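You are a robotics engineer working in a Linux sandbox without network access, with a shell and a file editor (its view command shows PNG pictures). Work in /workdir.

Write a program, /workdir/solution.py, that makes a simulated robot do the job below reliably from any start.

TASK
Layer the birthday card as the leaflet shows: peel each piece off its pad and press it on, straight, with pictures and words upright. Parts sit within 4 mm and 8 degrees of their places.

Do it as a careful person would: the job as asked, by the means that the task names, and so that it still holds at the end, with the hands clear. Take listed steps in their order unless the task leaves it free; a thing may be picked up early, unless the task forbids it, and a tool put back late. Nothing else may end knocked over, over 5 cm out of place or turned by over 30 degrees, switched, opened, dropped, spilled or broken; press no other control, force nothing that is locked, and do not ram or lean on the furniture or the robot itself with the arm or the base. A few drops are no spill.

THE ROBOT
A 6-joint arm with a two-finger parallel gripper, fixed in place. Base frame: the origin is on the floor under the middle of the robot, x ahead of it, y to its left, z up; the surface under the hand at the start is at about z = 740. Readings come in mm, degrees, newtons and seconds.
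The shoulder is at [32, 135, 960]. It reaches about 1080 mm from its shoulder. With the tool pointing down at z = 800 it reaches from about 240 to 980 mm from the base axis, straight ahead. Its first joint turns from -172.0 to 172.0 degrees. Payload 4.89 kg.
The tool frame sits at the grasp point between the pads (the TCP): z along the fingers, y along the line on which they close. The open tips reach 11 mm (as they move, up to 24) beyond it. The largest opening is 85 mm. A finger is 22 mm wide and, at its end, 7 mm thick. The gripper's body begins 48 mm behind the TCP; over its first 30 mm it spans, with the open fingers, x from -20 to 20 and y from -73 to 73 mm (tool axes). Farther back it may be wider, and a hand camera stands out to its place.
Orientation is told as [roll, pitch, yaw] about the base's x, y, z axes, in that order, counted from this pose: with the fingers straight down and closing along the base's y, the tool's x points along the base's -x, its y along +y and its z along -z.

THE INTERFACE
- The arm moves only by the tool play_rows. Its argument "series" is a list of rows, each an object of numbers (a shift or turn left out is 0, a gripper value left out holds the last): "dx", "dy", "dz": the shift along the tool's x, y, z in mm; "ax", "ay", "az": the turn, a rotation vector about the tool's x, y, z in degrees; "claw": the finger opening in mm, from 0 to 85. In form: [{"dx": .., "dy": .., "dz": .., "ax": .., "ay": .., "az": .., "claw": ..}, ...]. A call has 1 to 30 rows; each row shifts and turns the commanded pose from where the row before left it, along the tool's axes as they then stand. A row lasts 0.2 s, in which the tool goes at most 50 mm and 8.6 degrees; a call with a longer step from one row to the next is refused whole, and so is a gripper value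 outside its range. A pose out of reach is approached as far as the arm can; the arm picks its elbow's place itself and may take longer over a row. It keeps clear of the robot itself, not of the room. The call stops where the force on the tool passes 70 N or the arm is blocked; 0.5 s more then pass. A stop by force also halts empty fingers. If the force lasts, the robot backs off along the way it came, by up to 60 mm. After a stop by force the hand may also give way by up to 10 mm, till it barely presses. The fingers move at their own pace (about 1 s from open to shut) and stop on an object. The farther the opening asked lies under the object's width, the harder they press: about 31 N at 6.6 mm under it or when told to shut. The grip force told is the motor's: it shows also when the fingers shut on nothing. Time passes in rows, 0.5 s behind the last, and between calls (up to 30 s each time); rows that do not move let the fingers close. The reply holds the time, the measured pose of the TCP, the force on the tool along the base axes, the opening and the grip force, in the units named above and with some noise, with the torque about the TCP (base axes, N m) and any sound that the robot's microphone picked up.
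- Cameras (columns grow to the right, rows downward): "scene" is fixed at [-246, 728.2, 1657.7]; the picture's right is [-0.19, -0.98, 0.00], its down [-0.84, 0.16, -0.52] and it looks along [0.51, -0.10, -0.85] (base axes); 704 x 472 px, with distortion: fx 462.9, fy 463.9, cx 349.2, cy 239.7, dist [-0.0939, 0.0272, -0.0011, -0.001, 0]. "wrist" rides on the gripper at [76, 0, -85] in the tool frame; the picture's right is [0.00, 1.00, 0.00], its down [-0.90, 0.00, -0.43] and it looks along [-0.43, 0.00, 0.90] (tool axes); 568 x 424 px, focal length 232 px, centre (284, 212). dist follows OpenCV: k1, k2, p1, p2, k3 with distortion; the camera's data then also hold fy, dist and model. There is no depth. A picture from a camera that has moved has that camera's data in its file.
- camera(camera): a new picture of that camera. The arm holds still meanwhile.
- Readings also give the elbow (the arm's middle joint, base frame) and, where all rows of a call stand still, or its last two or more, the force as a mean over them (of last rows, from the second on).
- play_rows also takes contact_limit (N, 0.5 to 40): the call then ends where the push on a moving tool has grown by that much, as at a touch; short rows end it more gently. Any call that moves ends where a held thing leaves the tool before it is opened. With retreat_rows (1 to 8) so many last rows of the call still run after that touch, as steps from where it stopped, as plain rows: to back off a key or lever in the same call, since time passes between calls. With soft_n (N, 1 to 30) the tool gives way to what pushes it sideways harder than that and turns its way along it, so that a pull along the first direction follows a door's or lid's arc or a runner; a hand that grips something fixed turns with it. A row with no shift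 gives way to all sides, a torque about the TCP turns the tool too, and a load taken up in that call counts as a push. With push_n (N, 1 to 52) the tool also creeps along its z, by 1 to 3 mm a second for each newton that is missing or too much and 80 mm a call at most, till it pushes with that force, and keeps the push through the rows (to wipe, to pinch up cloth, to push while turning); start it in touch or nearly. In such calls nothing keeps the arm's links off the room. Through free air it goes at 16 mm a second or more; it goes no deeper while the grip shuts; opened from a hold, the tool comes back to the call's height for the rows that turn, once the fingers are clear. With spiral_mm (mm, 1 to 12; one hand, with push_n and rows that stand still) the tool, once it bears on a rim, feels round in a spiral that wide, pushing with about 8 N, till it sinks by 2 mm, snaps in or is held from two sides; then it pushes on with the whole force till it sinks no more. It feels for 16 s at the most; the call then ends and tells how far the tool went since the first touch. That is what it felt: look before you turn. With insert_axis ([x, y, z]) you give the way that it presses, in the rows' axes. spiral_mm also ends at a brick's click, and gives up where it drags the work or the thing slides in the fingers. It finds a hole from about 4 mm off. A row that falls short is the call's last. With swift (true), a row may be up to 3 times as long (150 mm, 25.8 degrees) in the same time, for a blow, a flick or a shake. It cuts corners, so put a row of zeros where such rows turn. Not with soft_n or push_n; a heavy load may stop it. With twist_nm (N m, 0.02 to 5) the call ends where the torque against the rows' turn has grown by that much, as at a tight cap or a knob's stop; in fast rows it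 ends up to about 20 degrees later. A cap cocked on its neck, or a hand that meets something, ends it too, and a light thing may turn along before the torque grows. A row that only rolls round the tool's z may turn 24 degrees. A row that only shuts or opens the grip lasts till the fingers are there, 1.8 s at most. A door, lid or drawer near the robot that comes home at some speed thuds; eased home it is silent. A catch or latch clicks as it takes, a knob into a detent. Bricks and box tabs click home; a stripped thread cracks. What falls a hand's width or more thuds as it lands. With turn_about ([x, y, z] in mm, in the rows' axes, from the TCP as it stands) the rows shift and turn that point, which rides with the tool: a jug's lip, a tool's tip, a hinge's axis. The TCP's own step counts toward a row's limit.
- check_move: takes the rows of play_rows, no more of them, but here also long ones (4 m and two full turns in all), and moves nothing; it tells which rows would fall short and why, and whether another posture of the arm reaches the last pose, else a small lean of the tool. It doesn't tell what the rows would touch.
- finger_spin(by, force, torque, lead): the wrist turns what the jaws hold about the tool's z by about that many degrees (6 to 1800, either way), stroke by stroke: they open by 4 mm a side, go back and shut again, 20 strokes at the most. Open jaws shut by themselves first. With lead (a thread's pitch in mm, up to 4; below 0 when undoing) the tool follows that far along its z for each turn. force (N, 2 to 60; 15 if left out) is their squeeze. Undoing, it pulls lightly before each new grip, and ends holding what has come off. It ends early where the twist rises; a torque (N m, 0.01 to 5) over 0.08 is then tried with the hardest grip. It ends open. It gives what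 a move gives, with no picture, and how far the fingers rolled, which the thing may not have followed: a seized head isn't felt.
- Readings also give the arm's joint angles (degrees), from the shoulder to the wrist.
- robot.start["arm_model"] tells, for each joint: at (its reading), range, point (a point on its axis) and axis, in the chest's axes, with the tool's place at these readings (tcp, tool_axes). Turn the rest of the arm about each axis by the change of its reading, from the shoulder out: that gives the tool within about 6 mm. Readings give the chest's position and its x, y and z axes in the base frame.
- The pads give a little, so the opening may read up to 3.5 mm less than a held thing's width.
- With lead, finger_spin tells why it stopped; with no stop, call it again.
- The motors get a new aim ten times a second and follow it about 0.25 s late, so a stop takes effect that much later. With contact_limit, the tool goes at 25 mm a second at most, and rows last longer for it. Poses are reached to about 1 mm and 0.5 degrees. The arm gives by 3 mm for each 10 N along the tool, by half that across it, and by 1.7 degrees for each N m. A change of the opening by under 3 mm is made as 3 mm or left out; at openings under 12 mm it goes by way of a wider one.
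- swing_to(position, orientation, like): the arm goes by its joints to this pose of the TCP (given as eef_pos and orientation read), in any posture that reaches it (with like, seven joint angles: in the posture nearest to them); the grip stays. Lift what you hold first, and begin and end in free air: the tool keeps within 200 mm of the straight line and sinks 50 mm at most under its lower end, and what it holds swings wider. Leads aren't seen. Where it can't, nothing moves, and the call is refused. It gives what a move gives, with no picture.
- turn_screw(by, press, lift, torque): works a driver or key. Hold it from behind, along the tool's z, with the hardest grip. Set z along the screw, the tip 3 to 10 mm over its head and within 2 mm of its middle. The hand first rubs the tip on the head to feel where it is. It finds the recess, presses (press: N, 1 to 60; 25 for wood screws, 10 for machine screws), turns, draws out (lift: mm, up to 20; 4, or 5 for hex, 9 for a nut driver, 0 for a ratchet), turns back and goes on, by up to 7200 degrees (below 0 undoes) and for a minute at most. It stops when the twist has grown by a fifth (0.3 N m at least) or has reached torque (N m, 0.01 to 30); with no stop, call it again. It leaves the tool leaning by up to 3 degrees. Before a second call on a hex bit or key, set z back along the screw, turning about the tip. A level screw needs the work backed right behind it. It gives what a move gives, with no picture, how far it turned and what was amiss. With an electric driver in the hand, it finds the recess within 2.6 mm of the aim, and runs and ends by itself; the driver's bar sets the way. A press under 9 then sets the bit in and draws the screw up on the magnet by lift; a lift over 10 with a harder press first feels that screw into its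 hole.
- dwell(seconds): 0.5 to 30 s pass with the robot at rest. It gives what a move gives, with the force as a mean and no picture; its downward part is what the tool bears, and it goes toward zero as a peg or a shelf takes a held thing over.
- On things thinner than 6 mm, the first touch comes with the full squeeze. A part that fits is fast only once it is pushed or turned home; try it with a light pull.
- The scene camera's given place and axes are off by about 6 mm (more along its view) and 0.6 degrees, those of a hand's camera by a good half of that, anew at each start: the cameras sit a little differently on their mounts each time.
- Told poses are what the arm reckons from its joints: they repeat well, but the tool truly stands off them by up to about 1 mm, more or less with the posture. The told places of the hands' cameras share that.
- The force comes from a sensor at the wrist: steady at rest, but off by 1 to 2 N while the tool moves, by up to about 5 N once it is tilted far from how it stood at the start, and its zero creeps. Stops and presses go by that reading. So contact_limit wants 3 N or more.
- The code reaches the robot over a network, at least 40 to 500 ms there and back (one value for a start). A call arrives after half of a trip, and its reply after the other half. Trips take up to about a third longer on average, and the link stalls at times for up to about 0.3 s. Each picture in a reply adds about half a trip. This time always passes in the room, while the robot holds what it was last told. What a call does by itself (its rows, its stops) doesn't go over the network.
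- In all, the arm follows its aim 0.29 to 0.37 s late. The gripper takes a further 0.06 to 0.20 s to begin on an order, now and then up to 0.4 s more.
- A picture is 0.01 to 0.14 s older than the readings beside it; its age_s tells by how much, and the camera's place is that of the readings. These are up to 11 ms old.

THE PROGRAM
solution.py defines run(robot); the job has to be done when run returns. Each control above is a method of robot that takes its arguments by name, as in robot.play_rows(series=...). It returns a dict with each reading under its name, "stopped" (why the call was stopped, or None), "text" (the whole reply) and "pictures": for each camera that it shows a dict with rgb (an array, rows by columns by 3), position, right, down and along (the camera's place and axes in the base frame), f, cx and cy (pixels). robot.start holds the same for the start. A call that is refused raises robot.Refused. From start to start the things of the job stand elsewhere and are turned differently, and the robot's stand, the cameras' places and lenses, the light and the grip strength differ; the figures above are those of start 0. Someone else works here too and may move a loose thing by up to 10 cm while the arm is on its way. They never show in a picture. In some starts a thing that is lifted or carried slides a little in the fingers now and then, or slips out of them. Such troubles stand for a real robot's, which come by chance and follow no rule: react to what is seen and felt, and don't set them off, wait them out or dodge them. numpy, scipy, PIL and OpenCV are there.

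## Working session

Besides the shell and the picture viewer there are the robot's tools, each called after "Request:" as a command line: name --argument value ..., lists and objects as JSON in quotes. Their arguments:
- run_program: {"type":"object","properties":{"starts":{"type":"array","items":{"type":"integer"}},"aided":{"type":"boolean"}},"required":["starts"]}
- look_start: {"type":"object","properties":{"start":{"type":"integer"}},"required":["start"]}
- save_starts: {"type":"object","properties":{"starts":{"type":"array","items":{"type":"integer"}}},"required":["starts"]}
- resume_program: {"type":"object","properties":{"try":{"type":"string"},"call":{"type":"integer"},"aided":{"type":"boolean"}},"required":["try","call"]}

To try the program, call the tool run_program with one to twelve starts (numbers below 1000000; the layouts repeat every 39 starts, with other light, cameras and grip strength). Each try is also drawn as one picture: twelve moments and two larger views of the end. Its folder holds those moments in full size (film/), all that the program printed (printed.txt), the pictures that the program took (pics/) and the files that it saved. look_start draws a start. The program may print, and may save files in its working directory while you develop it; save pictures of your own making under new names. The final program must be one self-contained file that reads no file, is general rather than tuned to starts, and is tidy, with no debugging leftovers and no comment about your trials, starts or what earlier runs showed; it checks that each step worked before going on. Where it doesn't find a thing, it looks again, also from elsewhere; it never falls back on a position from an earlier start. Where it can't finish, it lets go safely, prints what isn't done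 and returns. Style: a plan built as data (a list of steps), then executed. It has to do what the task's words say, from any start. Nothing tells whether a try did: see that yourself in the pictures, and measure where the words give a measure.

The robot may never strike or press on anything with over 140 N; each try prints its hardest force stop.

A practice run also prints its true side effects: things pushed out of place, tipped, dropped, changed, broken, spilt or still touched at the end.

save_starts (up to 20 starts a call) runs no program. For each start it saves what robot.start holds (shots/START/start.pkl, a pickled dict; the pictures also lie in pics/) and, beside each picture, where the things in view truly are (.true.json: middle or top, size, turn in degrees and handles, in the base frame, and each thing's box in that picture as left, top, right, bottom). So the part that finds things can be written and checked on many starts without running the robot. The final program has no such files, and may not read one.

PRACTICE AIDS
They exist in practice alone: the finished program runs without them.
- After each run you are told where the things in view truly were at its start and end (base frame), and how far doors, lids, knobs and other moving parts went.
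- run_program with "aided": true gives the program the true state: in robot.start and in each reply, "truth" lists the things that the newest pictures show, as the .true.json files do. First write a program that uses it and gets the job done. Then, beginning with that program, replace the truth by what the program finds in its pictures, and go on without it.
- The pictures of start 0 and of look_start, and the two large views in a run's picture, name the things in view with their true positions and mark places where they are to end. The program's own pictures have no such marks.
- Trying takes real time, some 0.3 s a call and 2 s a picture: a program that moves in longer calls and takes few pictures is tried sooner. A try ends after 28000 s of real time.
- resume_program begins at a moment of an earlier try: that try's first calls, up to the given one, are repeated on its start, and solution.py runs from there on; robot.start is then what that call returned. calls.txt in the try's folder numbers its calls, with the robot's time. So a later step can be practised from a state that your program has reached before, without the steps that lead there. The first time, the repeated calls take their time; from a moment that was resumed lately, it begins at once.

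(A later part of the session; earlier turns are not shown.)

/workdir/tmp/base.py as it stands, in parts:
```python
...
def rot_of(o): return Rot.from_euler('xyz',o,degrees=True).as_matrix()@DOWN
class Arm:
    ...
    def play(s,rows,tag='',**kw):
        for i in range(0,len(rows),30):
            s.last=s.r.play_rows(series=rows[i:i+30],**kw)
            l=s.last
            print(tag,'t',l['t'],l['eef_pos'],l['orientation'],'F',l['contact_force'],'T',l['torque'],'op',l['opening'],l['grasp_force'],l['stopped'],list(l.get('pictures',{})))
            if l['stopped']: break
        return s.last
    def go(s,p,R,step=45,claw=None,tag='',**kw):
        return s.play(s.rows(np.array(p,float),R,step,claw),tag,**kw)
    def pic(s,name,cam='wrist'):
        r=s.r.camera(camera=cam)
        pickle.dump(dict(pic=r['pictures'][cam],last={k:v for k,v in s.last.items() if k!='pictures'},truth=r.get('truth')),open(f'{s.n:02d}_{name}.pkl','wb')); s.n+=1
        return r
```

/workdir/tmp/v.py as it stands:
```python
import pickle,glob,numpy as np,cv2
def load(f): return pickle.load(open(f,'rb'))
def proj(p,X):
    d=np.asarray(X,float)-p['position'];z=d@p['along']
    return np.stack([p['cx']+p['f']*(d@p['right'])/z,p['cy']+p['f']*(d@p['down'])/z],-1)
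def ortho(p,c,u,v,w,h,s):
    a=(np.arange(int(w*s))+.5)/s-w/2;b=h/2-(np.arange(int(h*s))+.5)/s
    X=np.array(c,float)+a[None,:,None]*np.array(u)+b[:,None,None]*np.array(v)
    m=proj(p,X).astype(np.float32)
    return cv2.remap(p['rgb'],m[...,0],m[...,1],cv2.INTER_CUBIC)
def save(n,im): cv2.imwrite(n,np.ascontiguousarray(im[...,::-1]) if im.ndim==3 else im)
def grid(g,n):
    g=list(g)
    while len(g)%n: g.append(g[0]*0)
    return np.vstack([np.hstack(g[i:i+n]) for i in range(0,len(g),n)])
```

View /workdir/tmp/above.png

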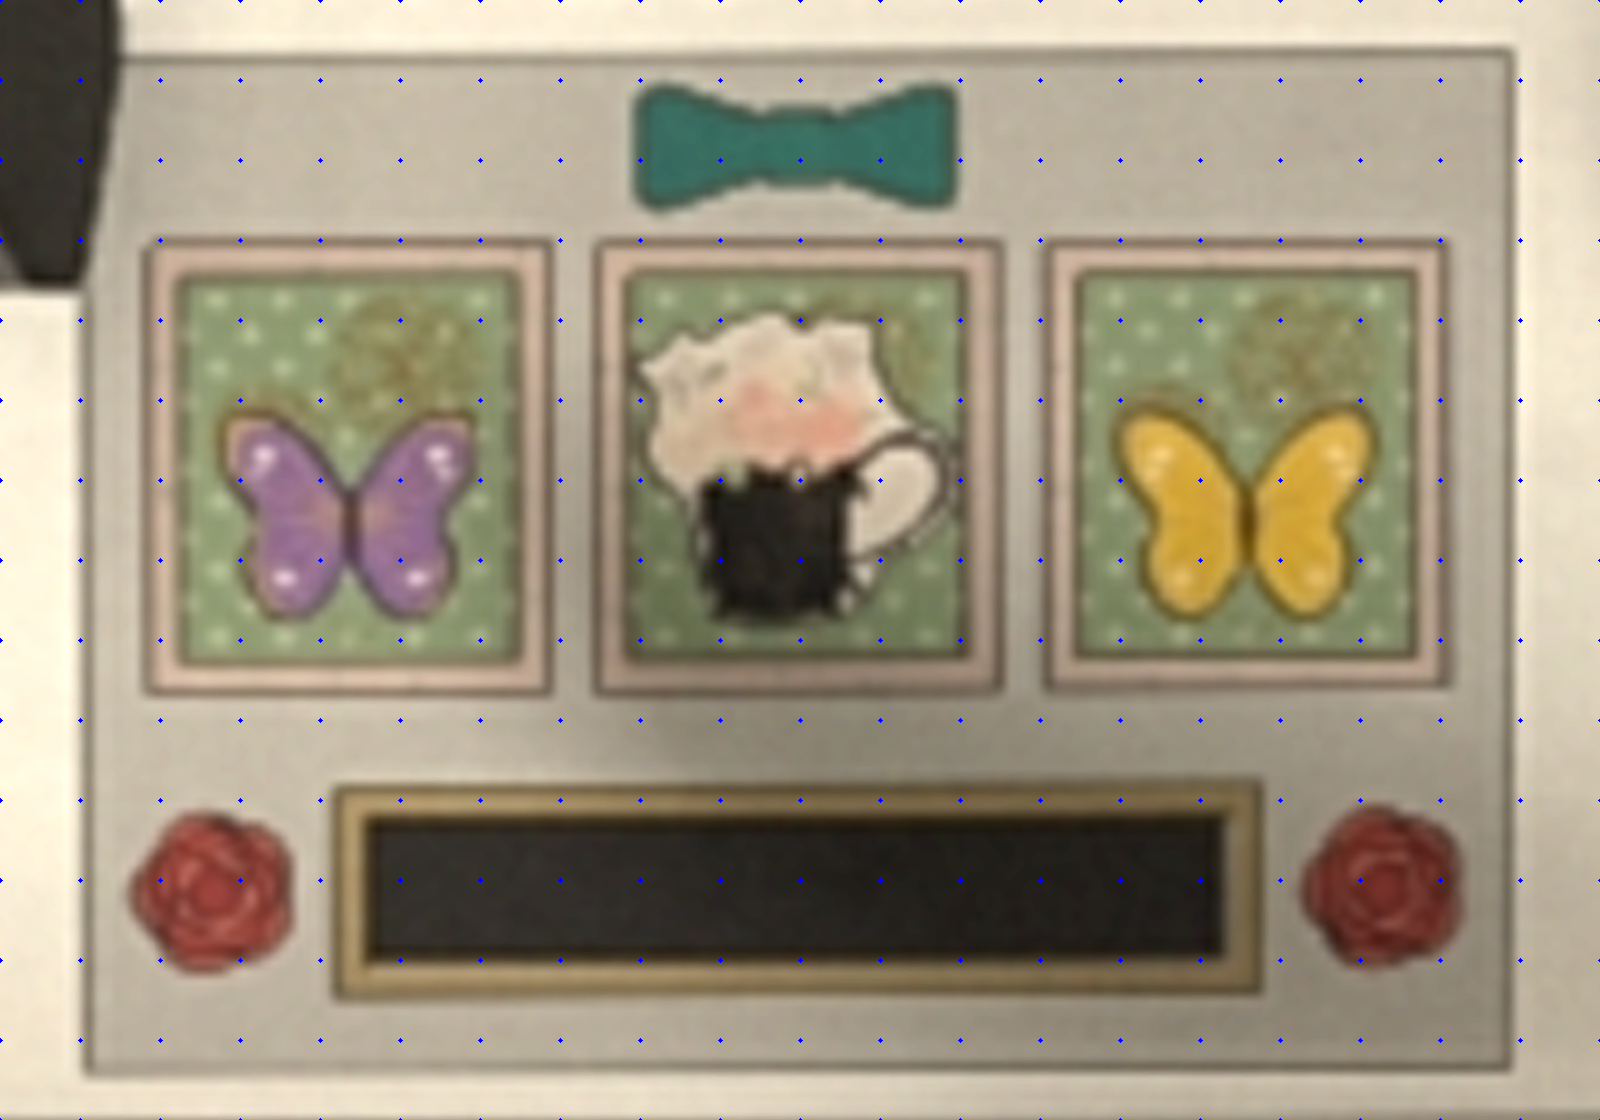

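View /workdir/tmp/cardo.png

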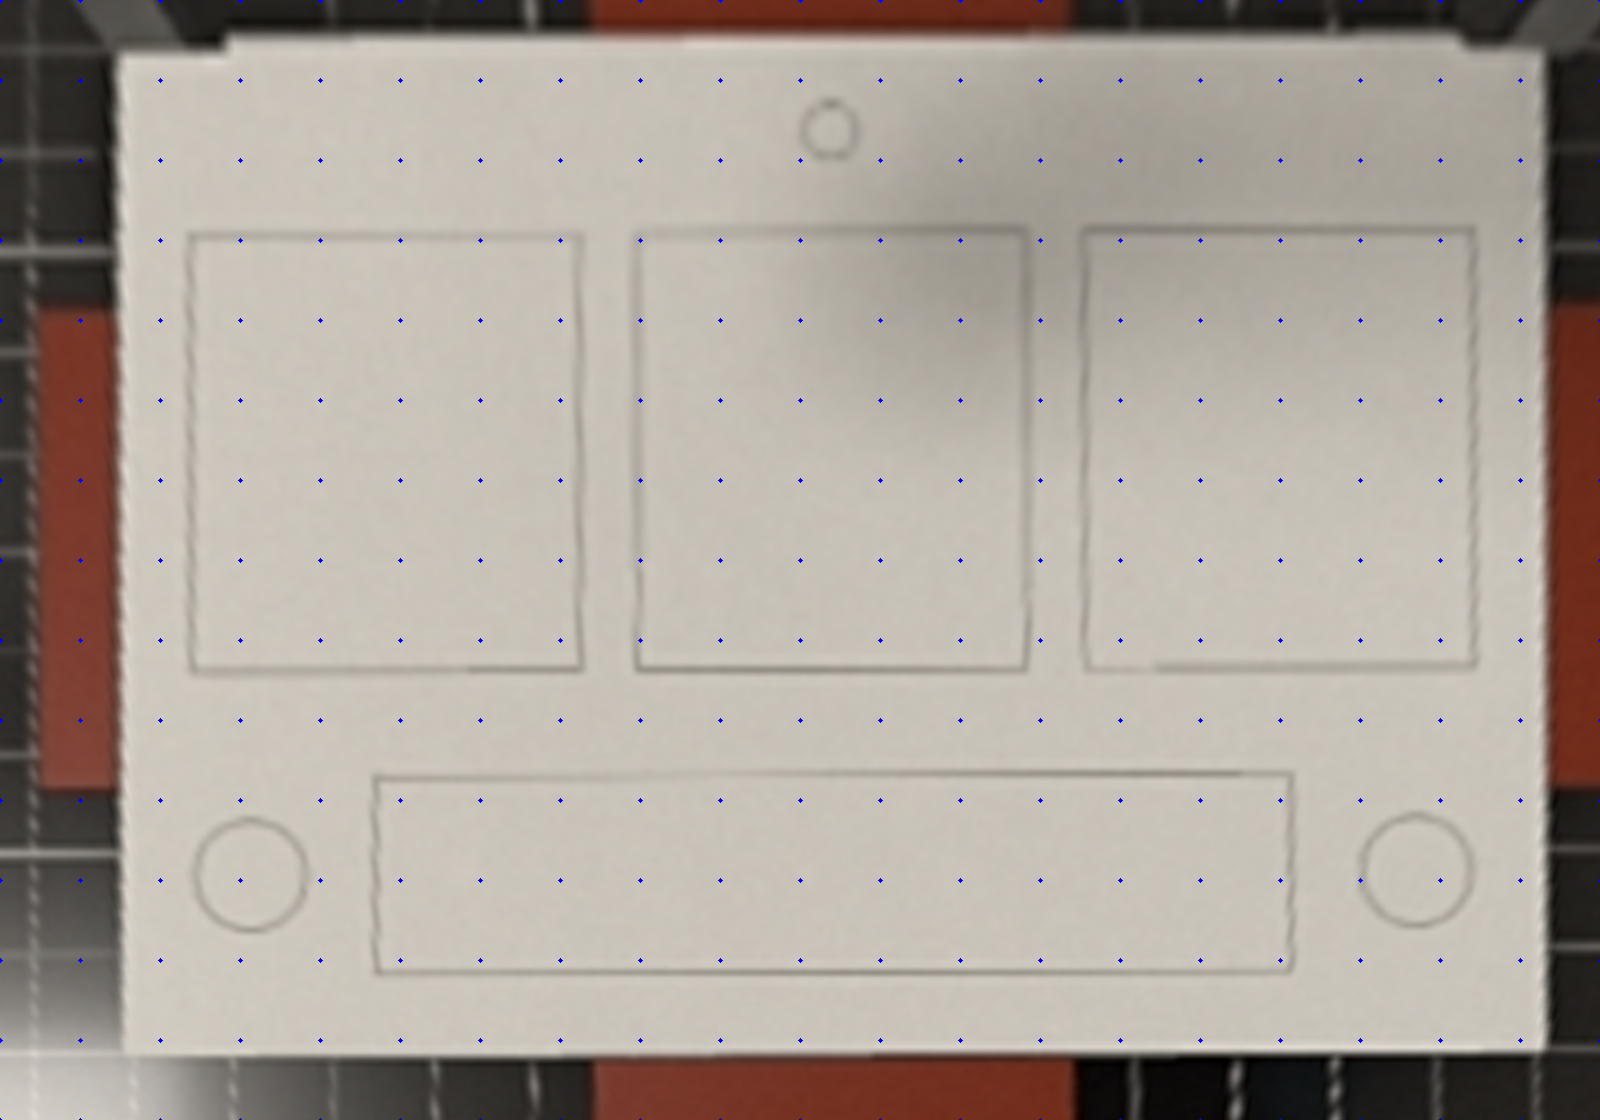

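```bash
cd /workdir
cat > tmp/reach.py <<'E'
import pickle,json,numpy as np
from scipy.spatial.transform import Rotation as Rot
from scipy.optimize import least_squares
from base import rot_of
m=pickle.load(open('../shots/0/start.pkl','rb'))['arm_model']
def fk(q):
    p=np.array(m['tcp']);R=np.array(m['tool_axes']).T
    for i in range(6,-1,-1):
        r=Rot.from_rotvec(np.array(m['axis'][i])*np.radians(q[i]-m['at'][i])).as_matrix();o=np.array(m['point'][i])
        p=o+r@(p-o);R=r@R
    return p+[0,0,960],R
def ik(p,R,yaw):
    j1=np.degrees(np.arctan2(p[1],p[0]-60))-8
    def f(q):
        a,b=fk(q);return np.r_[a-p,300*Rot.from_matrix(b@R.T).as_rotvec()]
    r=least_squares(f,[j1,60,0,50,110,90,j1-yaw],max_nfev=60);return r.x,np.linalg.norm(r.fun)
done=set()
for s in range(39):
    T=json.load(open(f'../shots/{s}/pics/000_scene.true.json'))['things']
    k=tuple(T[0]['centre'])
    if k in done: continue
    done.add(k);print('start',s)
    for t in T[:14]:
        c=np.array(t['centre']);r=np.hypot(c[0]-60,c[1])
        if r<880: continue
        out=[]
        for yaw in (t['yaw']+90,t['yaw']+180):
            for lean in range(0,50,2):
                R=rot_of([0,-lean,yaw]);corner=np.array([-11 if lean else 0,0,21.])
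                q,e=ik(c-R@corner,R,yaw)
                if e<.1 and q[3]>16: break
            out.append((lean,q.round().tolist()))
        print('  ',t['name'],round(r),out)
E
cd tmp; python3 reach.py; cd ..
cat tmp/base.py > solution.py; cat >> solution.py <<'E'
def run(robot):
    a=Arm(robot)
    f=[t for t in robot.start['truth'] if 'foil' in t['name']][0]
    y=f['yaw']; u=np.array([np.cos(np.radians(y)),np.sin(np.radians(y)),0]); v=np.array([-u[1],u[0],0])
    c=np.array(f['centre'])+75*u-90*v; c[2]=0
    P=lambda a,b,z: c+a*u+b*v+[0,0,z]
    R=rot_of([0,0,y])
    a.go(P(0,-55,900),R)
    for i in range(4): a.go(P(0,-55,795),R,tag='same')
    for i in range(3): a.play([{'dz':0}],tag='zero')
    for i in range(3): a.play([{'dz':0.3}],tag='0.3')
    for op in (85,70,56,48,40,30,20,0):
        a.go(P(0,-55,792),R,claw=op)
        a.play([{'claw':op}])
        a.go(P(0,-55,792),R)
        a.pic('op%d'%op)
        a.play([{'dz':1}]*30,tag='touch %d'%op,contact_limit=4)
        a.play([{'dz':0}]*2,tag='  rest')
        if op==0:
            print(a.last['text'])
            for i in range(4): a.play([{'dz':1},{'dz':0},{'dz':0}],tag='  push')
    a.go(P(0,-55,795),R)
    a.go(P(0,60,795),R)
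    a.play([{'dz':1}]*30,tag='touch board',contact_limit=4); print(a.last['text'])
    a.play([{'dz':0}]*2,tag='  rest')
    a.go(P(0,60,900),R)
E
```

```text
start 0
   dandelion tile 884 [(0, [77.0, 68.0, -0.0, 36.0, 104.0, 90.0, 32.0]), (0, [77.0, 68.0, 0.0, 36.0, 104.0, 90.0, -58.0])]
   dandelion tile 940 [(6, [83.0, 77.0, -0.0, 19.0, 101.0, 94.0, 38.0]), (6, [80.0, 77.0, 0.0, 19.0, 99.0, 85.0, -55.0])]
start 1
   dandelion tile 922 [(2, [76.0, 74.0, -0.0, 24.0, 99.0, 91.0, 31.0]), (2, [74.0, 75.0, -0.0, 22.0, 97.0, 88.0, -61.0])]
   floral mat 905 [(0, [83.0, 73.0, 0.0, 25.0, 98.0, 90.0, 38.0]), (0, [83.0, 73.0, 0.0, 25.0, 98.0, 90.0, -52.0])]
   dandelion tile 976 [(18, [83.0, 78.0, 0.0, 20.0, 113.0, 101.0, 37.0]), (18, [75.0, 79.0, 0.0, 17.0, 105.0, 74.0, -59.0])]
start 4
   dandelion tile 892 [(0, [73.0, 69.0, 0.0, 32.0, 102.0, 90.0, 28.0]), (0, [73.0, 69.0, -0.0, 32.0, 102.0, 90.0, -62.0])]
   dandelion tile 943 [(6, [79.0, 77.0, 0.0, 18.0, 100.0, 93.0, 33.0]), (8, [75.0, 77.0, -0.0, 19.0, 100.0, 83.0, -60.0])]
start 7
   dandelion tile 899 [(0, [40.0, 71.0, 0.0, 29.0, 100.0, 90.0, 40.0]), (0, [40.0, 71.0, 0.0, 29.0, 100.0, 90.0, -50.0])]
start 8
   dandelion tile 917 [(2, [81.0, 73.0, -0.0, 26.0, 101.0, 91.0, 36.0]), (2, [79.0, 73.0, 0.0, 26.0, 100.0, 88.0, -56.0])]
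   floral mat 910 [(0, [88.0, 75.0, -0.0, 21.0, 96.0, 90.0, 43.0]), (0, [88.0, 75.0, 0.0, 21.0, 96.0, 90.0, -47.0])]
   dandelion tile 975 [(18, [88.0, 80.0, 0.0, 16.0, 110.0, 102.0, 41.0]), (18, [79.0, 77.0, -0.0, 21.0, 109.0, 75.0, -54.0])]
start 9
start 10
   dandelion tile 888 [(0, [67.0, 69.0, -0.0, 34.0, 103.0, 90.0, 22.0]), (0, [67.0, 69.0, 0.0, 34.0, 103.0, 90.0, -68.0])]
   dandelion tile 932 [(4, [72.0, 75.0, 0.0, 23.0, 101.0, 92.0, 27.0]), (4, [70.0, 78.0, 0.0, 16.0, 96.0, 86.0, -65.0])]
   floral mat 905 [(0, [79.0, 73.0, 0.0, 25.0, 98.0, 90.0, 34.0]), (0, [79.0, 73.0, -0.0, 25.0, 98.0, 90.0, -56.0])]
   dandelion tile 981 [(18, [79.0, 79.0, 0.0, 19.0, 113.0, 100.0, 32.0]), (24, [69.0, 79.0, -0.0, 20.0, 109.0, 68.0, -64.0])]
   champagne foil strip 898 [(0, [59.0, 71.0, 0.0, 29.0, 100.0, 90.0, 14.0]), (0, [59.0, 71.0, 0.0, 29.0, 100.0, 90.0, -76.0])]
start 13
   dandelion tile 905 [(0, [79.0, 73.0, 0.0, 25.0, 98.0, 90.0, 34.0]), (0, [79.0, 73.0, -0.0, 25.0, 98.0, 90.0, -56.0])]
start 15
   dandelion tile 911 [(0, [75.0, 75.0, 0.0, 21.0, 96.0, 90.0, 30.0]), (0, [75.0, 75.0, -0.0, 21.0, 96.0, 90.0, -60.0])]
start 23
start 30
start 36
```

Request:
run_program --starts '[30]' --aided true

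```text
start 30: the program ran to its end; ended at 97 s after 68 calls; force stops 0; side effects: none; picture: runs/005_start30/film.png
truly, at the start (base frame, mm): floral mat middle [560.0, 355.0, 766.0], turned -90.0 degrees; dandelion tile middle [660.0, 355.0, 766.0], turned -90.0 degrees; floral mat middle [560.0, 437.0, 766.0], turned -90.0 degrees; dandelion tile middle [660.0, 437.0, 766.0], turned -90.0 degrees; floral mat middle [560.0, 519.0, 766.0], turned -90.0 degrees; dandelion tile middle [660.0, 519.0, 766.0], turned -90.0 degrees; mug topper middle [660.0, -75.0, 766.0], turned -90.0 degrees; purple butterfly topper middle [660.0, 5.0, 766.0], turned -90.0 degrees; yellow butterfly topper middle [660.0, -155.0, 766.0], turned -90.0 degrees; champagne foil strip middle [720.0, 255.0, 766.0], turned -90.0 degrees; sentiment strip middle [720.0, 105.0, 766.0], turned -90.0 degrees; paper rose middle [560.0, 5.0, 769.0], turned -90.0 degrees; paper rose middle [560.0, -55.0, 769.0], turned -90.0 degrees; resin bow middle [560.0, -135.0, 768.0], turned -90.0 degrees
truly, at the end (base frame, mm): floral mat middle [560.0, 355.0, 766.0], turned -90.0 degrees; dandelion tile middle [660.0, 355.0, 766.0], turned -90.0 degrees; floral mat middle [560.0, 437.0, 766.0], turned -90.0 degrees; dandelion tile middle [660.0, 437.0, 766.0], turned -90.0 degrees; floral mat middle [560.0, 519.0, 766.0], turned -90.0 degrees; dandelion tile middle [660.0, 519.0, 766.0], turned -90.0 degrees; mug topper middle [660.0, -75.0, 766.0], turned -90.0 degrees; purple butterfly topper middle [660.0, 5.0, 766.0], turned -90.0 degrees; yellow butterfly topper middle [660.0, -155.0, 766.0], turned -90.0 degrees; champagne foil strip middle [720.0, 255.0, 766.0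], turned -90.0 degrees; sentiment strip middle [720.0, 105.0, 766.0], turned -90.0 degrees; paper rose middle [560.0, 5.0, 769.0], turned -90.0 degrees; paper rose middle [560.0, -55.0, 769.0], turned -90.0 degrees; resin bow middle [560.0, -135.0, 768.0], turned -90.0 degrees; card making board middle [630.0, 180.0, 752.0], turned -90.0 degrees; penciled card blank middle [576.0, 180.0, 760.0], turned -90.0 degrees
0.2, 0.0, -90.4] F [0.0, -0.2, 0.8] T [0.03, -0.04, 0.01] op 0.0 32.4 stopped in row 11: the force on the tool changed by as much as was asked; the commanded pose now lies on the row's line, as far along as the tool got []
  rest t 82.0 [575.0, 180.6, 784.4] [-0.2, 0.0, -90.4] F [0.1, -0.2, 0.8] T [0.04, 0.02, 0.01] op 0.0 31.8 None []
t: 82.0
eef_pos: [575.0, 180.6, 784.4]
orientation: [-0.2, 0.0, -90.4]
contact_force: [0.1, -0.2, 0.8]
mean force: [-0.07, -0.27, 0.76]
torque: [0.04, 0.02, 0.01]
opening: 0.0
grasp_force: 31.8
joint angles: [5.1, 26.9, 0.0, 115.8, 142.6, 89.9, 95.5]
elbow: [251.0, 24.1, 1339.1]
joints allow a turn about the tool's z of: [80.0, -270.0]
chest position: [-0.1, 0.1, 959.8]
chest axes: [[1.0, 0.0, 0.0], [0.0, 1.0, 0.0], [0.0, 0.0, 1.0]]
  push t 83.3 [575.0, 180.6, 784.3] [-0.2, 0.0, -90.4] F [-0.5, -0.1, 2.6] T [0.02, 0.0, 0.01] op 0.0 32.1 None []
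  push t 84.7 [575.0, 180.6, 784.2] [-0.2, 0.0, -90.4] F [-1.3, -0.7, 5.8] T [0.08, 0.01, 0.01] op 0.0 32.0 None []
  push t 86.1 [575.0, 180.6, 784.2] [-0.2, 0.0, -90.4] F [-2.3, -0.6, 8.0] T [0.06, -0.02, 0.0] op 0.0 32.3 None []
  push t 87.5 [575.0, 180.6, 784.1] [-0.2, 0.0, -90.4] F [-2.5, -0.7, 10.4] T [0.06, 0.06, 0.01] op 0.0 31.8 None []
 t 88.4 [575.4, 179.9, 791.3] [-0.1, 0.0, -89.8] F [-0.1, 0.6, 0.5] T [-0.08, 0.0, -0.01] op 0.0 33.8 None []
 t 89.8 [689.9, 179.8, 795.2] [0.1, -0.1, -89.9] F [0.1, 0.8, 0.2] T [-0.13, 0.01, -0.01] op 0.0 33.5 None []
touch board t 94.6 [689.7, 179.9, 778.4] [0.2, 0.0, -89.9] F [0.2, 0.7, 0.6] T [-0.1, 0.01, 0.02] op 0.0 33.3 stopped in row 21: the force on the tool changed by as much as was asked; the commanded pose now lies on the row's line, as far along as the tool got []
t: 94.6
eef_pos: [689.7, 179.9, 778.4]
orientation: [0.2, 0.0, -89.9]
contact_force: [0.2, 0.7, 0.6]
torque: [-0.1, 0.01, 0.02]
opening: 0.0
grasp_force: 33.3
joint angles: [4.1, 37.9, 0.0, 96.7, 134.8, 90.0, 94.0]
elbow: [319.9, 26.0, 1295.0]
joints allow a turn about the tool's z of: [80.0, -270.0]
chest position: [-0.1, 0.1, 959.8]
chest axes: [[1.0, 0.0, 0.0], [0.0, 1.0, 0.0], [0.0, 0.0, 1.0]]
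stopped in row 21: the force on the tool changed by as much as was asked; the commanded pose now lies on the row's line, as far along as the tool got
  rest t 95.7 [689.7, 179.9, 778.4] [0.2, 0.0, -89.9] F [-0.2, 0.2, 0.6] T [-0.03, -0.01, 0.02] op 0.0 33.4 None []
 t 97.1 [689.9, 179.9, 899.6] [0.3, 0.0, -89.9] F [-0.1, 0.3, 0.0] T [-0.04, -0.01, -0.01] op 0.0 34.3 None []
```

```bash
cd /workdir; cut -c1-150 runs/005_start30/printed.txt | head -52; cd tmp; python3 -c "
from v import *
save('op.png',grid([load(f)['pic']['rgb'] for f in sorted(glob.glob('../runs/005_start30/*.pkl'))][2:],3))"
```

```text
 t 4.1 [575.6, 179.7, 900.2] [0.3, 0.1, -89.9] F [-0.6, 0.4, -0.1] T [-0.07, -0.09, 0.0] op 85.2 0.1 None []
same t 5.6 [574.5, 179.2, 795.4] [-0.1, -0.2, -89.9] F [-0.8, 0.5, 0.5] T [-0.07, -0.1, 0.01] op 85.2 0.0 None []
same t 7.5 [574.3, 181.4, 794.8] [-0.2, 0.1, -90.2] F [-0.4, 0.4, 0.6] T [-0.05, -0.05, 0.01] op 85.2 0.0 None []
same t 8.4 [575.4, 179.8, 794.8] [-0.2, 0.1, -90.2] F [-0.5, 0.2, 0.8] T [-0.03, -0.06, 0.0] op 85.2 0.1 None []
same t 9.4 [575.1, 179.9, 794.7] [0.4, -0.1, -89.7] F [-0.5, 0.1, 0.3] T [-0.01, -0.05, -0.01] op 85.2 0.1 None []
zero t 10.4 [575.2, 179.9, 794.9] [0.4, 0.0, -89.7] F [-1.1, 0.2, 0.7] T [-0.02, -0.14, -0.01] op 85.2 0.0 None []
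zero t 11.3 [575.2, 179.9, 794.8] [0.4, 0.0, -89.7] F [-0.9, 0.1, 0.2] T [-0.02, -0.1, -0.01] op 85.2 0.1 None []
zero t 12.3 [575.2, 179.9, 794.8] [0.4, -0.1, -89.7] F [-1.1, 0.1, 0.2] T [-0.02, -0.15, -0.01] op 85.2 0.1 None []
0.3 t 13.3 [575.2, 179.9, 794.8] [0.4, -0.1, -89.7] F [-0.8, 0.3, 0.3] T [-0.04, -0.1, -0.01] op 85.2 0.0 None []
0.3 t 14.3 [575.2, 179.9, 794.8] [0.4, 0.0, -89.7] F [-0.7, 0.1, 0.7] T [-0.01, -0.09, -0.01] op 85.2 0.1 None []
0.3 t 15.2 [575.4, 179.9, 793.7] [0.4, 0.0, -89.7] F [-0.8, 0.4, 0.7] T [-0.05, -0.09, -0.01] op 85.2 0.0 None []
 t 16.2 [575.1, 180.6, 792.2] [-0.2, 0.1, -90.2] F [-0.8, 0.4, 0.5] T [-0.05, -0.1, 0.0] op 85.2 0.1 None []
 t 17.2 [574.9, 180.5, 792.0] [-0.2, 0.1, -90.2] F [-0.7, 0.2, 0.4] T [-0.01, -0.09, 0.01] op 85.2 0.0 None []
 t 18.1 [574.8, 180.6, 792.1] [0.0, -0.3, -89.7] F [-0.6, -0.3, 0.5] T [0.06, -0.08, 0.01] op 85.2 0.0 None []
touch 85 t 23.8 [575.0, 179.9, 771.5] [0.0, -0.3, -89.7] F [-0.6, 0.0, 1.0] T [0.01, -0.09, 0.01] op 85.2 0.4 stopped in row 25: the force on the tool
  rest t 25.0 [575.0, 179.9, 771.5] [0.0, -0.3, -89.7] F [-0.2, 0.1, 1.1] T [-0.01, -0.01, 0.02] op 85.2 0.1 None []
 t 26.6 [574.9, 179.8, 792.2] [0.2, 0.4, -90.2] F [0.2, 0.6, 0.4] T [-0.09, 0.03, -0.01] op 70.4 0.0 None []
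 t 27.6 [574.8, 179.8, 792.1] [0.2, 0.4, -90.2] F [0.5, 0.4, 0.6] T [-0.06, 0.07, -0.01] op 70.4 0.0 None []
 t 28.6 [575.0, 179.9, 792.2] [0.0, -0.3, -90.2] F [0.6, -0.2, 0.5] T [0.03, 0.08, -0.02] op 70.4 0.0 None []
touch 70 t 32.8 [574.7, 179.9, 776.7] [0.0, -0.3, -90.2] F [-0.6, 0.1, 0.9] T [0.0, -0.07, 0.01] op 70.4 0.3 stopped in row 17: the force on the tool 
  rest t 34.0 [574.7, 179.9, 776.7] [0.0, -0.3, -90.2] F [-0.3, 0.4, 1.3] T [-0.04, -0.02, 0.02] op 70.4 0.4 None []
 t 35.6 [575.0, 179.8, 792.1] [-0.1, 0.0, -89.8] F [-0.5, 0.8, 0.1] T [-0.11, -0.06, 0.0] op 56.4 0.0 None []
 t 36.6 [575.0, 179.8, 792.0] [-0.1, 0.0, -89.8] F [-0.2, 0.8, 0.2] T [-0.11, -0.03, 0.0] op 56.4 0.1 None []
 t 37.5 [575.0, 179.8, 792.0] [-0.1, 0.0, -89.8] F [0.3, 0.7, -0.2] T [-0.09, 0.04, 0.0] op 56.4 0.0 None []
touch 56 t 41.3 [575.3, 180.0, 780.1] [-0.1, 0.0, -89.8] F [0.1, 0.5, 0.7] T [-0.07, 0.0, 0.02] op 56.4 0.5 stopped in row 15: the force on the tool c
  rest t 42.5 [575.3, 180.0, 780.1] [-0.1, 0.0, -89.8] F [0.0, 0.2, 0.6] T [-0.03, 0.0, 0.03] op 56.4 0.4 None []
 t 44.1 [575.2, 179.8, 791.7] [-0.1, 0.0, -90.3] F [-0.7, 0.4, 0.3] T [-0.06, -0.09, -0.01] op 48.5 0.0 None []
 t 45.1 [575.1, 179.8, 791.7] [-0.1, 0.0, -90.3] F [-1.2, 0.8, 0.3] T [-0.1, -0.17, 0.0] op 48.5 0.0 None []
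 t 46.0 [574.4, 180.5, 792.5] [0.3, 0.3, -89.8] F [-0.5, 0.2, 0.4] T [-0.03, -0.07, 0.0] op 48.5 0.1 None []
touch 48 t 49.5 [574.3, 180.4, 781.9] [0.2, 0.3, -89.8] F [0.0, 0.4, 1.7] T [-0.07, 0.02, 0.01] op 48.5 0.2 stopped in row 14: the force on the tool c
  rest t 50.7 [574.3, 180.4, 781.9] [0.3, 0.3, -89.8] F [0.0, 0.6, 1.5] T [-0.09, 0.05, 0.01] op 48.5 0.1 None []
 t 52.4 [575.4, 179.4, 792.1] [-0.2, 0.0, -89.8] F [-0.2, 0.3, 0.2] T [-0.05, -0.02, -0.01] op 40.5 0.0 None []
 t 53.3 [575.3, 179.4, 792.0] [-0.2, 0.0, -89.8] F [0.0, 0.7, 0.3] T [-0.09, 0.0, -0.01] op 40.5 0.1 None []
 t 54.3 [574.7, 180.6, 791.9] [0.1, -0.4, -90.4] F [-0.1, 0.4, 0.4] T [-0.05, -0.01, -0.01] op 40.5 0.0 None []
touch 40 t 57.5 [575.5, 180.9, 782.8] [0.1, -0.4, -90.4] F [0.4, 0.3, 1.1] T [-0.01, 0.03, 0.0] op 40.5 0.1 stopped in row 12: the force on the tool c
  rest t 58.7 [575.6, 181.0, 782.9] [0.1, -0.4, -90.3] F [0.2, 0.3, 1.4] T [-0.03, 0.03, 0.01] op 40.5 0.1 None []
 t 60.3 [575.1, 179.6, 791.8] [-0.2, 0.0, -89.8] F [-0.4, 0.4, 0.0] T [-0.06, -0.04, -0.01] op 30.4 0.0 None []
 t 61.3 [575.0, 179.6, 791.7] [-0.2, 0.0, -89.8] F [-0.1, 0.5, 0.3] T [-0.06, -0.01, -0.01] op 30.4 0.0 None []
 t 62.3 [574.4, 180.4, 791.6] [0.2, 0.3, -90.4] F [-0.3, 0.7, 0.0] T [-0.09, -0.03, -0.01] op 30.4 0.0 None []
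touch 30 t 65.3 [574.7, 180.3, 783.8] [0.2, 0.3, -90.4] F [-0.4, 1.3, 1.6] T [-0.16, -0.04, 0.01] op 30.4 0.3 stopped in row 12: the force on the tool
  rest t 66.5 [574.7, 180.3, 783.9] [0.2, 0.3, -90.4] F [-0.3, 0.8, 1.2] T [-0.11, 0.0, 0.01] op 30.4 0.5 None []
 t 68.2 [575.0, 179.2, 792.3] [-0.2, 0.0, -89.9] F [-0.4, 0.3, 0.5] T [-0.04, -0.04, -0.02] op 20.4 0.1 None []
 t 69.1 [574.9, 179.2, 792.3] [-0.2, 0.0, -89.9] F [-0.9, 0.3, 0.1] T [-0.05, -0.11, -0.02] op 20.4 0.1 None []
 t 70.1 [575.3, 180.6, 791.5] [0.1, -0.4, -89.9] F [0.0, 0.3, 0.1] T [-0.03, 0.02, -0.01] op 20.4 0.1 None []
touch 20 t 73.0 [575.4, 180.8, 784.6] [0.0, -0.4, -89.9] F [0.0, 0.3, 1.0] T [-0.04, 0.02, 0.02] op 20.4 0.0 stopped in row 10: the force on the tool 
  rest t 74.2 [575.4, 180.8, 784.6] [0.1, -0.4, -89.9] F [-0.3, 0.8, 0.3] T [-0.1, -0.02, 0.01] op 20.4 0.1 None []
 t 75.8 [574.6, 179.3, 792.3] [0.2, 0.3, -89.9] F [0.2, 1.1, 0.1] T [-0.15, 0.03, -0.02] op 0.0 34.0 None []
 t 76.8 [574.6, 179.3, 792.2] [0.2, 0.3, -89.9] F [0.1, 1.0, 0.3] T [-0.14, 0.03, -0.01] op 0.0 33.3 None []
 t 77.8 [575.2, 180.5, 791.6] [-0.2, 0.0, -90.4] F [-0.7, 0.6, 0.4] T [-0.09, -0.09, 0.0] op 0.0 34.4 None []
touch 0 t 80.8 [575.0, 180.6, 784.3] [-0.2, 0.0, -90.4] F [0.0, -0.2, 0.8] T [0.03, -0.04, 0.01] op 0.0 32.4 stopped in row 11: the force on the tool 
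  rest t 82.0 [575.0, 180.6, 784.4] [-0.2, 0.0, -90.4] F [0.1, -0.2, 0.8] T [0.04, 0.02, 0.01] op 0.0 31.8 None []
t: 82.0
```

View /workdir/tmp/op.png

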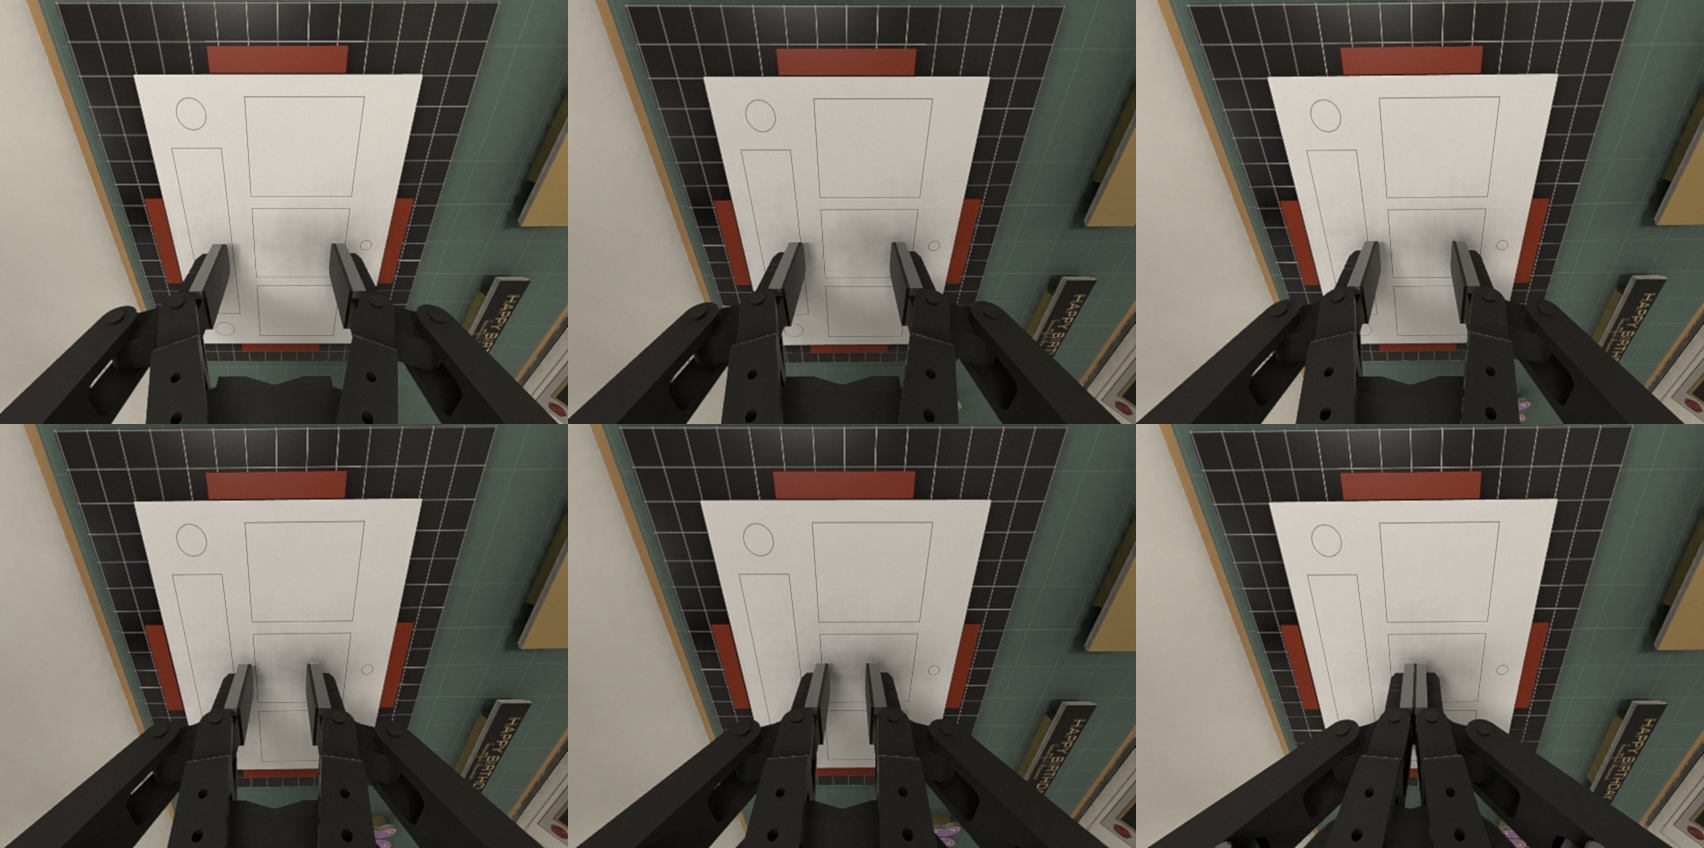

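```bash
cd /workdir
cat > tmp/base.py <<'E'
import pickle
import numpy as np
from scipy.spatial.transform import Rotation as Rot
DOWN=np.diag([-1.,1.,-1.])
def rot_of(o): return Rot.from_euler('xyz',o,degrees=True).as_matrix()@DOWN
def reach(w): return np.sqrt(57.15**2-(w/2-6)**2)-33.5
class Arm:
    def __init__(s,robot):
        s.r=robot; s.last=robot.start; s.n=0; s.p,s.R=s.pose()
    def pose(s): return np.array(s.last['eef_pos'],float),rot_of(s.last['orientation'])
    def rows(s,p,R,step=45,claw=None):
        p0,R0=s.p,s.R
        rv=Rot.from_matrix(R0.T@R).as_rotvec()
        n=int(max(1,np.ceil(np.linalg.norm(p-p0)/step),np.ceil(np.degrees(np.linalg.norm(rv))/8)))
        out=[]
        for i in range(n):
            Ri=R0@Rot.from_rotvec(rv*i/n).as_matrix()
            d=Ri.T@(p-p0)/n; a=np.degrees(rv)/n
            row=dict(zip(('dx','dy','dz','ax','ay','az'),map(float,(*d,*a))))
            if claw is not None: row['claw']=float(claw)
            out.append(row)
        return out
    def play(s,rows,tag='',**kw):
        for i in range(0,len(rows),30):
            s.last=s.r.play_rows(series=rows[i:i+30],**kw)
            l=s.last
            ex={k:v for k,v in l.items() if k not in ('t','eef_pos','orientation','contact_force','torque','opening','grasp_force','stopped','text','pictures','truth','joint angles','elbow','chest position','chest axes','mean force') and 'joints allow' not in k}
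            print(tag,'t',l['t'],'cmd',s.p.round(1),l['eef_pos'],l['orientation'],'F',l.get('mean force',l['contact_force']),'op',l['opening'],l['grasp_force'],(l['stopped'] or '')[:70],ex or '')
            if l['stopped']: break
        return s.last
    def go(s,p,R=None,step=45,claw=None,tag='',rest=0,**kw):
        p=np.array(p,float); R=s.R if R is None else R
        rows=s.rows(p,R,step,claw)+[{'dz':0}]*rest; p0=s.p; s.p,s.R=p,R
        l=s.play(rows,tag,**kw)
        if l['stopped']:
            d=(p-p0)/np.linalg.norm(p-p0); s.p=p0+d*(d@(s.pose()[0]-p0))
        return l
    def up(s,dz,**kw): return s.go(s.p+[0,0,dz],**kw)
    def pic(s,name,cam='wrist'):
        r=s.r.camera(camera=cam)
        pickle.dump(dict(pic=r['pictures'][cam],last={k:v for k,v in s.last.items() if k!='pictures'},truth=r.get('truth')),open(f'{s.n:02d}_{name}.pkl','wb')); s.n+=1
        for t in r.get('truth') or []:
            if np.linalg.norm(np.array(t['centre'])[:2]-s.p[:2])<15: print('      truth',{k:v for k,v in t.items() if k not in('box','size')})
        return r
E
cat tmp/base.py > solution.py; cat >> solution.py <<'E'
def run(robot):
    a=Arm(robot)
    f=[t for t in robot.start['truth'] if 'foil' in t['name']][0]
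    y=f['yaw']; u=np.array([np.cos(np.radians(y)),np.sin(np.radians(y)),0]); v=np.array([-u[1],u[0],0])
    c=np.array(f['centre'])+75*u-90*v; c[2]=0
    P=lambda a,b,z: c+a*u+b*v+[0,0,z]
    R=rot_of([0,0,y])
    a.go(P(0,-55,900),R)
    for k,(src,dst,w,z) in enumerate([((-175,-70),(56,-43),56,761),((-257,-70),(0,-43),56,761),((-175,30),(56,-43),48,765)]):
        print('=====',k)
        r=reach(w)+0.8
        a.go(P(*src,790+r),R,claw=w+10)
        a.go(P(*src,764+r),step=8,tag='down',rest=2)
        a.play([{'claw':w+3}]); a.play([{'claw':w-3}],tag='grip')
        a.pic('grip')
        for i in range(6 if k==0 else 0): a.up(1,rest=2,tag='peel')
        a.go(P(*src,780+r),step=2,tag='lift'); a.pic('lift')
        a.go(P(*dst,780+r),step=25,tag='carry')
        a.go(P(*dst,z+5+r),step=8,tag='hover',rest=2); a.pic('hover')
        a.up(-10,step=1,contact_limit=4,tag='touch'); a.pic('touch')
        z0=a.p.copy()
        for d in ((0,1.5,3,5,8) if k<2 else (6,)):
            a.go(z0-[0,0,d],step=1,rest=3,tag='press %g'%d)
            a.go(z0+[0,0,2],step=2,rest=3,tag='   pull')
        a.go(z0,step=1)
        a.play([{'claw':w+8}],tag='open'); a.up(25); a.pic('left')
E
```

```text
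(no output)
```

Request:
run_program --starts '[30]' --aided true

```text
start 30: the program ran to its end; ended at 120 s after 77 calls; force stops 0; side effects: none; picture: runs/006_start30/film.png
truly, at the start (base frame, mm): floral mat middle [560.0, 355.0, 766.0], turned -90.0 degrees; dandelion tile middle [660.0, 355.0, 766.0], turned -90.0 degrees; floral mat middle [560.0, 437.0, 766.0], turned -90.0 degrees; dandelion tile middle [660.0, 437.0, 766.0], turned -90.0 degrees; floral mat middle [560.0, 519.0, 766.0], turned -90.0 degrees; dandelion tile middle [660.0, 519.0, 766.0], turned -90.0 degrees; mug topper middle [660.0, -75.0, 766.0], turned -90.0 degrees; purple butterfly topper middle [660.0, 5.0, 766.0], turned -90.0 degrees; yellow butterfly topper middle [660.0, -155.0, 766.0], turned -90.0 degrees; champagne foil strip middle [720.0, 255.0, 766.0], turned -90.0 degrees; sentiment strip middle [720.0, 105.0, 766.0], turned -90.0 degrees; paper rose middle [560.0, 5.0, 769.0], turned -90.0 degrees; paper rose middle [560.0, -55.0, 769.0], turned -90.0 degrees; resin bow middle [560.0, -135.0, 768.0], turned -90.0 degrees
truly, at the end (base frame, mm): floral mat middle [587.0, 123.0, 763.0], turned -90.0 degrees; dandelion tile middle [668.0, 355.0, 766.0], turned -89.0 degrees; floral mat middle [572.0, 325.0, 763.0], turned -90.0 degrees; dandelion tile middle [660.0, 437.0, 766.0], turned -90.0 degrees; floral mat middle [560.0, 519.0, 766.0], turned -90.0 degrees; dandelion tile middle [660.0, 519.0, 766.0], turned -90.0 degrees; yellow butterfly topper middle [660.0, -155.0, 766.0], turned -90.0 degrees; champagne foil strip middle [720.0, 255.0, 766.0], turned -90.0 degrees; sentiment strip middle [720.0, 105.0, 766.0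], turned -90.0 degrees; paper rose middle [560.0, 5.0, 769.0], turned -90.0 degrees; paper rose middle [560.0, -55.0, 769.0], turned -90.0 degrees; resin bow middle [560.0, -135.0, 768.0], turned -90.0 degrees; penciled card blank middle [575.0, 180.0, 760.0], turned -90.0 degrees; card making board middle [630.0, 180.0, 752.0], turned -90.0 degrees; birthday card leaflet middle [910.0, 180.0, 873.0], turned -90.0 degrees
 one'}
 t 93.0 cmd [587.  180.  780.8] [587.8, 180.2, 780.9] [0.4, 0.3, -90.0] F [-0.4, 0.8, 0.6] op 54.1 0.0  
open t 94.2 cmd [587.  180.  780.8] [587.8, 180.2, 780.9] [0.3, 0.3, -90.0] F [-0.45, 0.52, 0.26] op 63.9 0.2  
 t 95.2 cmd [587.  180.  805.8] [587.7, 180.3, 805.7] [0.4, 0.3, -90.0] F [-0.5, 0.4, 0.2] op 63.9 0.1  
      truth {'name': 'penciled card blank', 'centre': [575.0, 180.0, 760.0], 'yaw': -90.0, 'tilt': 0, 'foot_top_z': [759.0, 761.0]}
===== 2
 t 97.1 cmd [660.  355.  811.5] [659.9, 355.7, 812.5] [0.3, 0.1, -90.0] F [-0.3, 0.1, -0.1] op 58.0 0.1  
down t 99.1 cmd [660.  355.  785.5] [660.1, 355.5, 786.6] [0.4, 0.3, -90.0] F [-0.15, 0.4, 0.33] op 58.0 0.0  
 t 100.2 cmd [660.  355.  785.5] [660.1, 355.5, 786.7] [0.4, 0.3, -90.0] F [-0.16, 0.45, 0.46] op 51.2 0.0  
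grip t 101.6 cmd [660.  355.  785.5] [660.1, 355.5, 786.6] [0.4, 0.3, -90.0] F [-0.5, 0.53, 0.82] op 45.2 0.1  
lift t 104.1 cmd [660.  355.  801.5] [660.1, 355.6, 802.8] [0.4, 0.3, -90.0] F [-0.2, 0.4, 0.5] op 45.2 0.1  
carry t 107.1 cmd [587.  124.  801.5] [587.4, 124.1, 800.9] [0.4, 0.4, -90.0] F [0.2, 0.7, 0.7] op 45.2 0.0  
hover t 108.7 cmd [587.  124.  791.5] [587.6, 124.1, 791.4] [0.4, 0.3, -90.0] F [-0.19, 0.68, 0.68] op 45.2 0.0  
      truth {'name': 'floral mat', 'centre': [587.0, 123.0, 763.0], 'yaw': -90.0, 'tilt': 0, 'foot_top_z': [761.0, 765.0]}
touch t 111.0 cmd [587.  124.  781.5] [587.7, 124.1, 786.5] [0.3, 0.3, -90.0] F [-0.2, 0.0, 1.5] op 45.2 0.2 stopped in row 8: the force on the tool changed by as much as was aske {'stopped in row 8': "the force on the tool changed by as much as was asked; the commanded pose now lies on the row's line, as far along as the tool got"}
      truth {'name': 'floral mat', 'centre': [587.0, 123.0, 763.0], 'yaw': -90.0, 'tilt': 0, 'foot_top_z': [761.0, 765.0]}
press 6 t 113.8 cmd [587.  124.  780.5] [588.2, 124.1, 786.1] [0.0, 0.2, -90.0] F [-2.71, 0.78, 15.81] op 45.6 3.1  
   pull t 115.9 cmd [587.  124.  788.5] [587.9, 123.9, 788.2] [0.4, 0.3, -90.0] F [0.05, 0.28, 0.58] op 45.2 0.1  
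 t 117.1 cmd [587.  124.  786.5] [587.9, 124.1, 786.4] [0.3, 0.3, -90.0] F [0.0, 0.4, 1.4] op 45.2 0.0  
open t 118.5 cmd [587.  124.  786.5] [587.9, 124.1, 786.4] [0.3, 0.3, -90.0] F [0.04, 0.35, 0.88] op 55.9 0.0  
 t 119.5 cmd [587.  124.  811.5] [587.6, 124.2, 811.1] [0.4, 0.3, -90.0] F [-0.6, 0.6, 0.6] op 55.9 0.1  
      truth {'name': 'floral mat', 'centre': [587.0, 123.0, 763.0], 'yaw': -90.0, 'tilt': 0, 'foot_top_z': [761.0, 765.0]}
```

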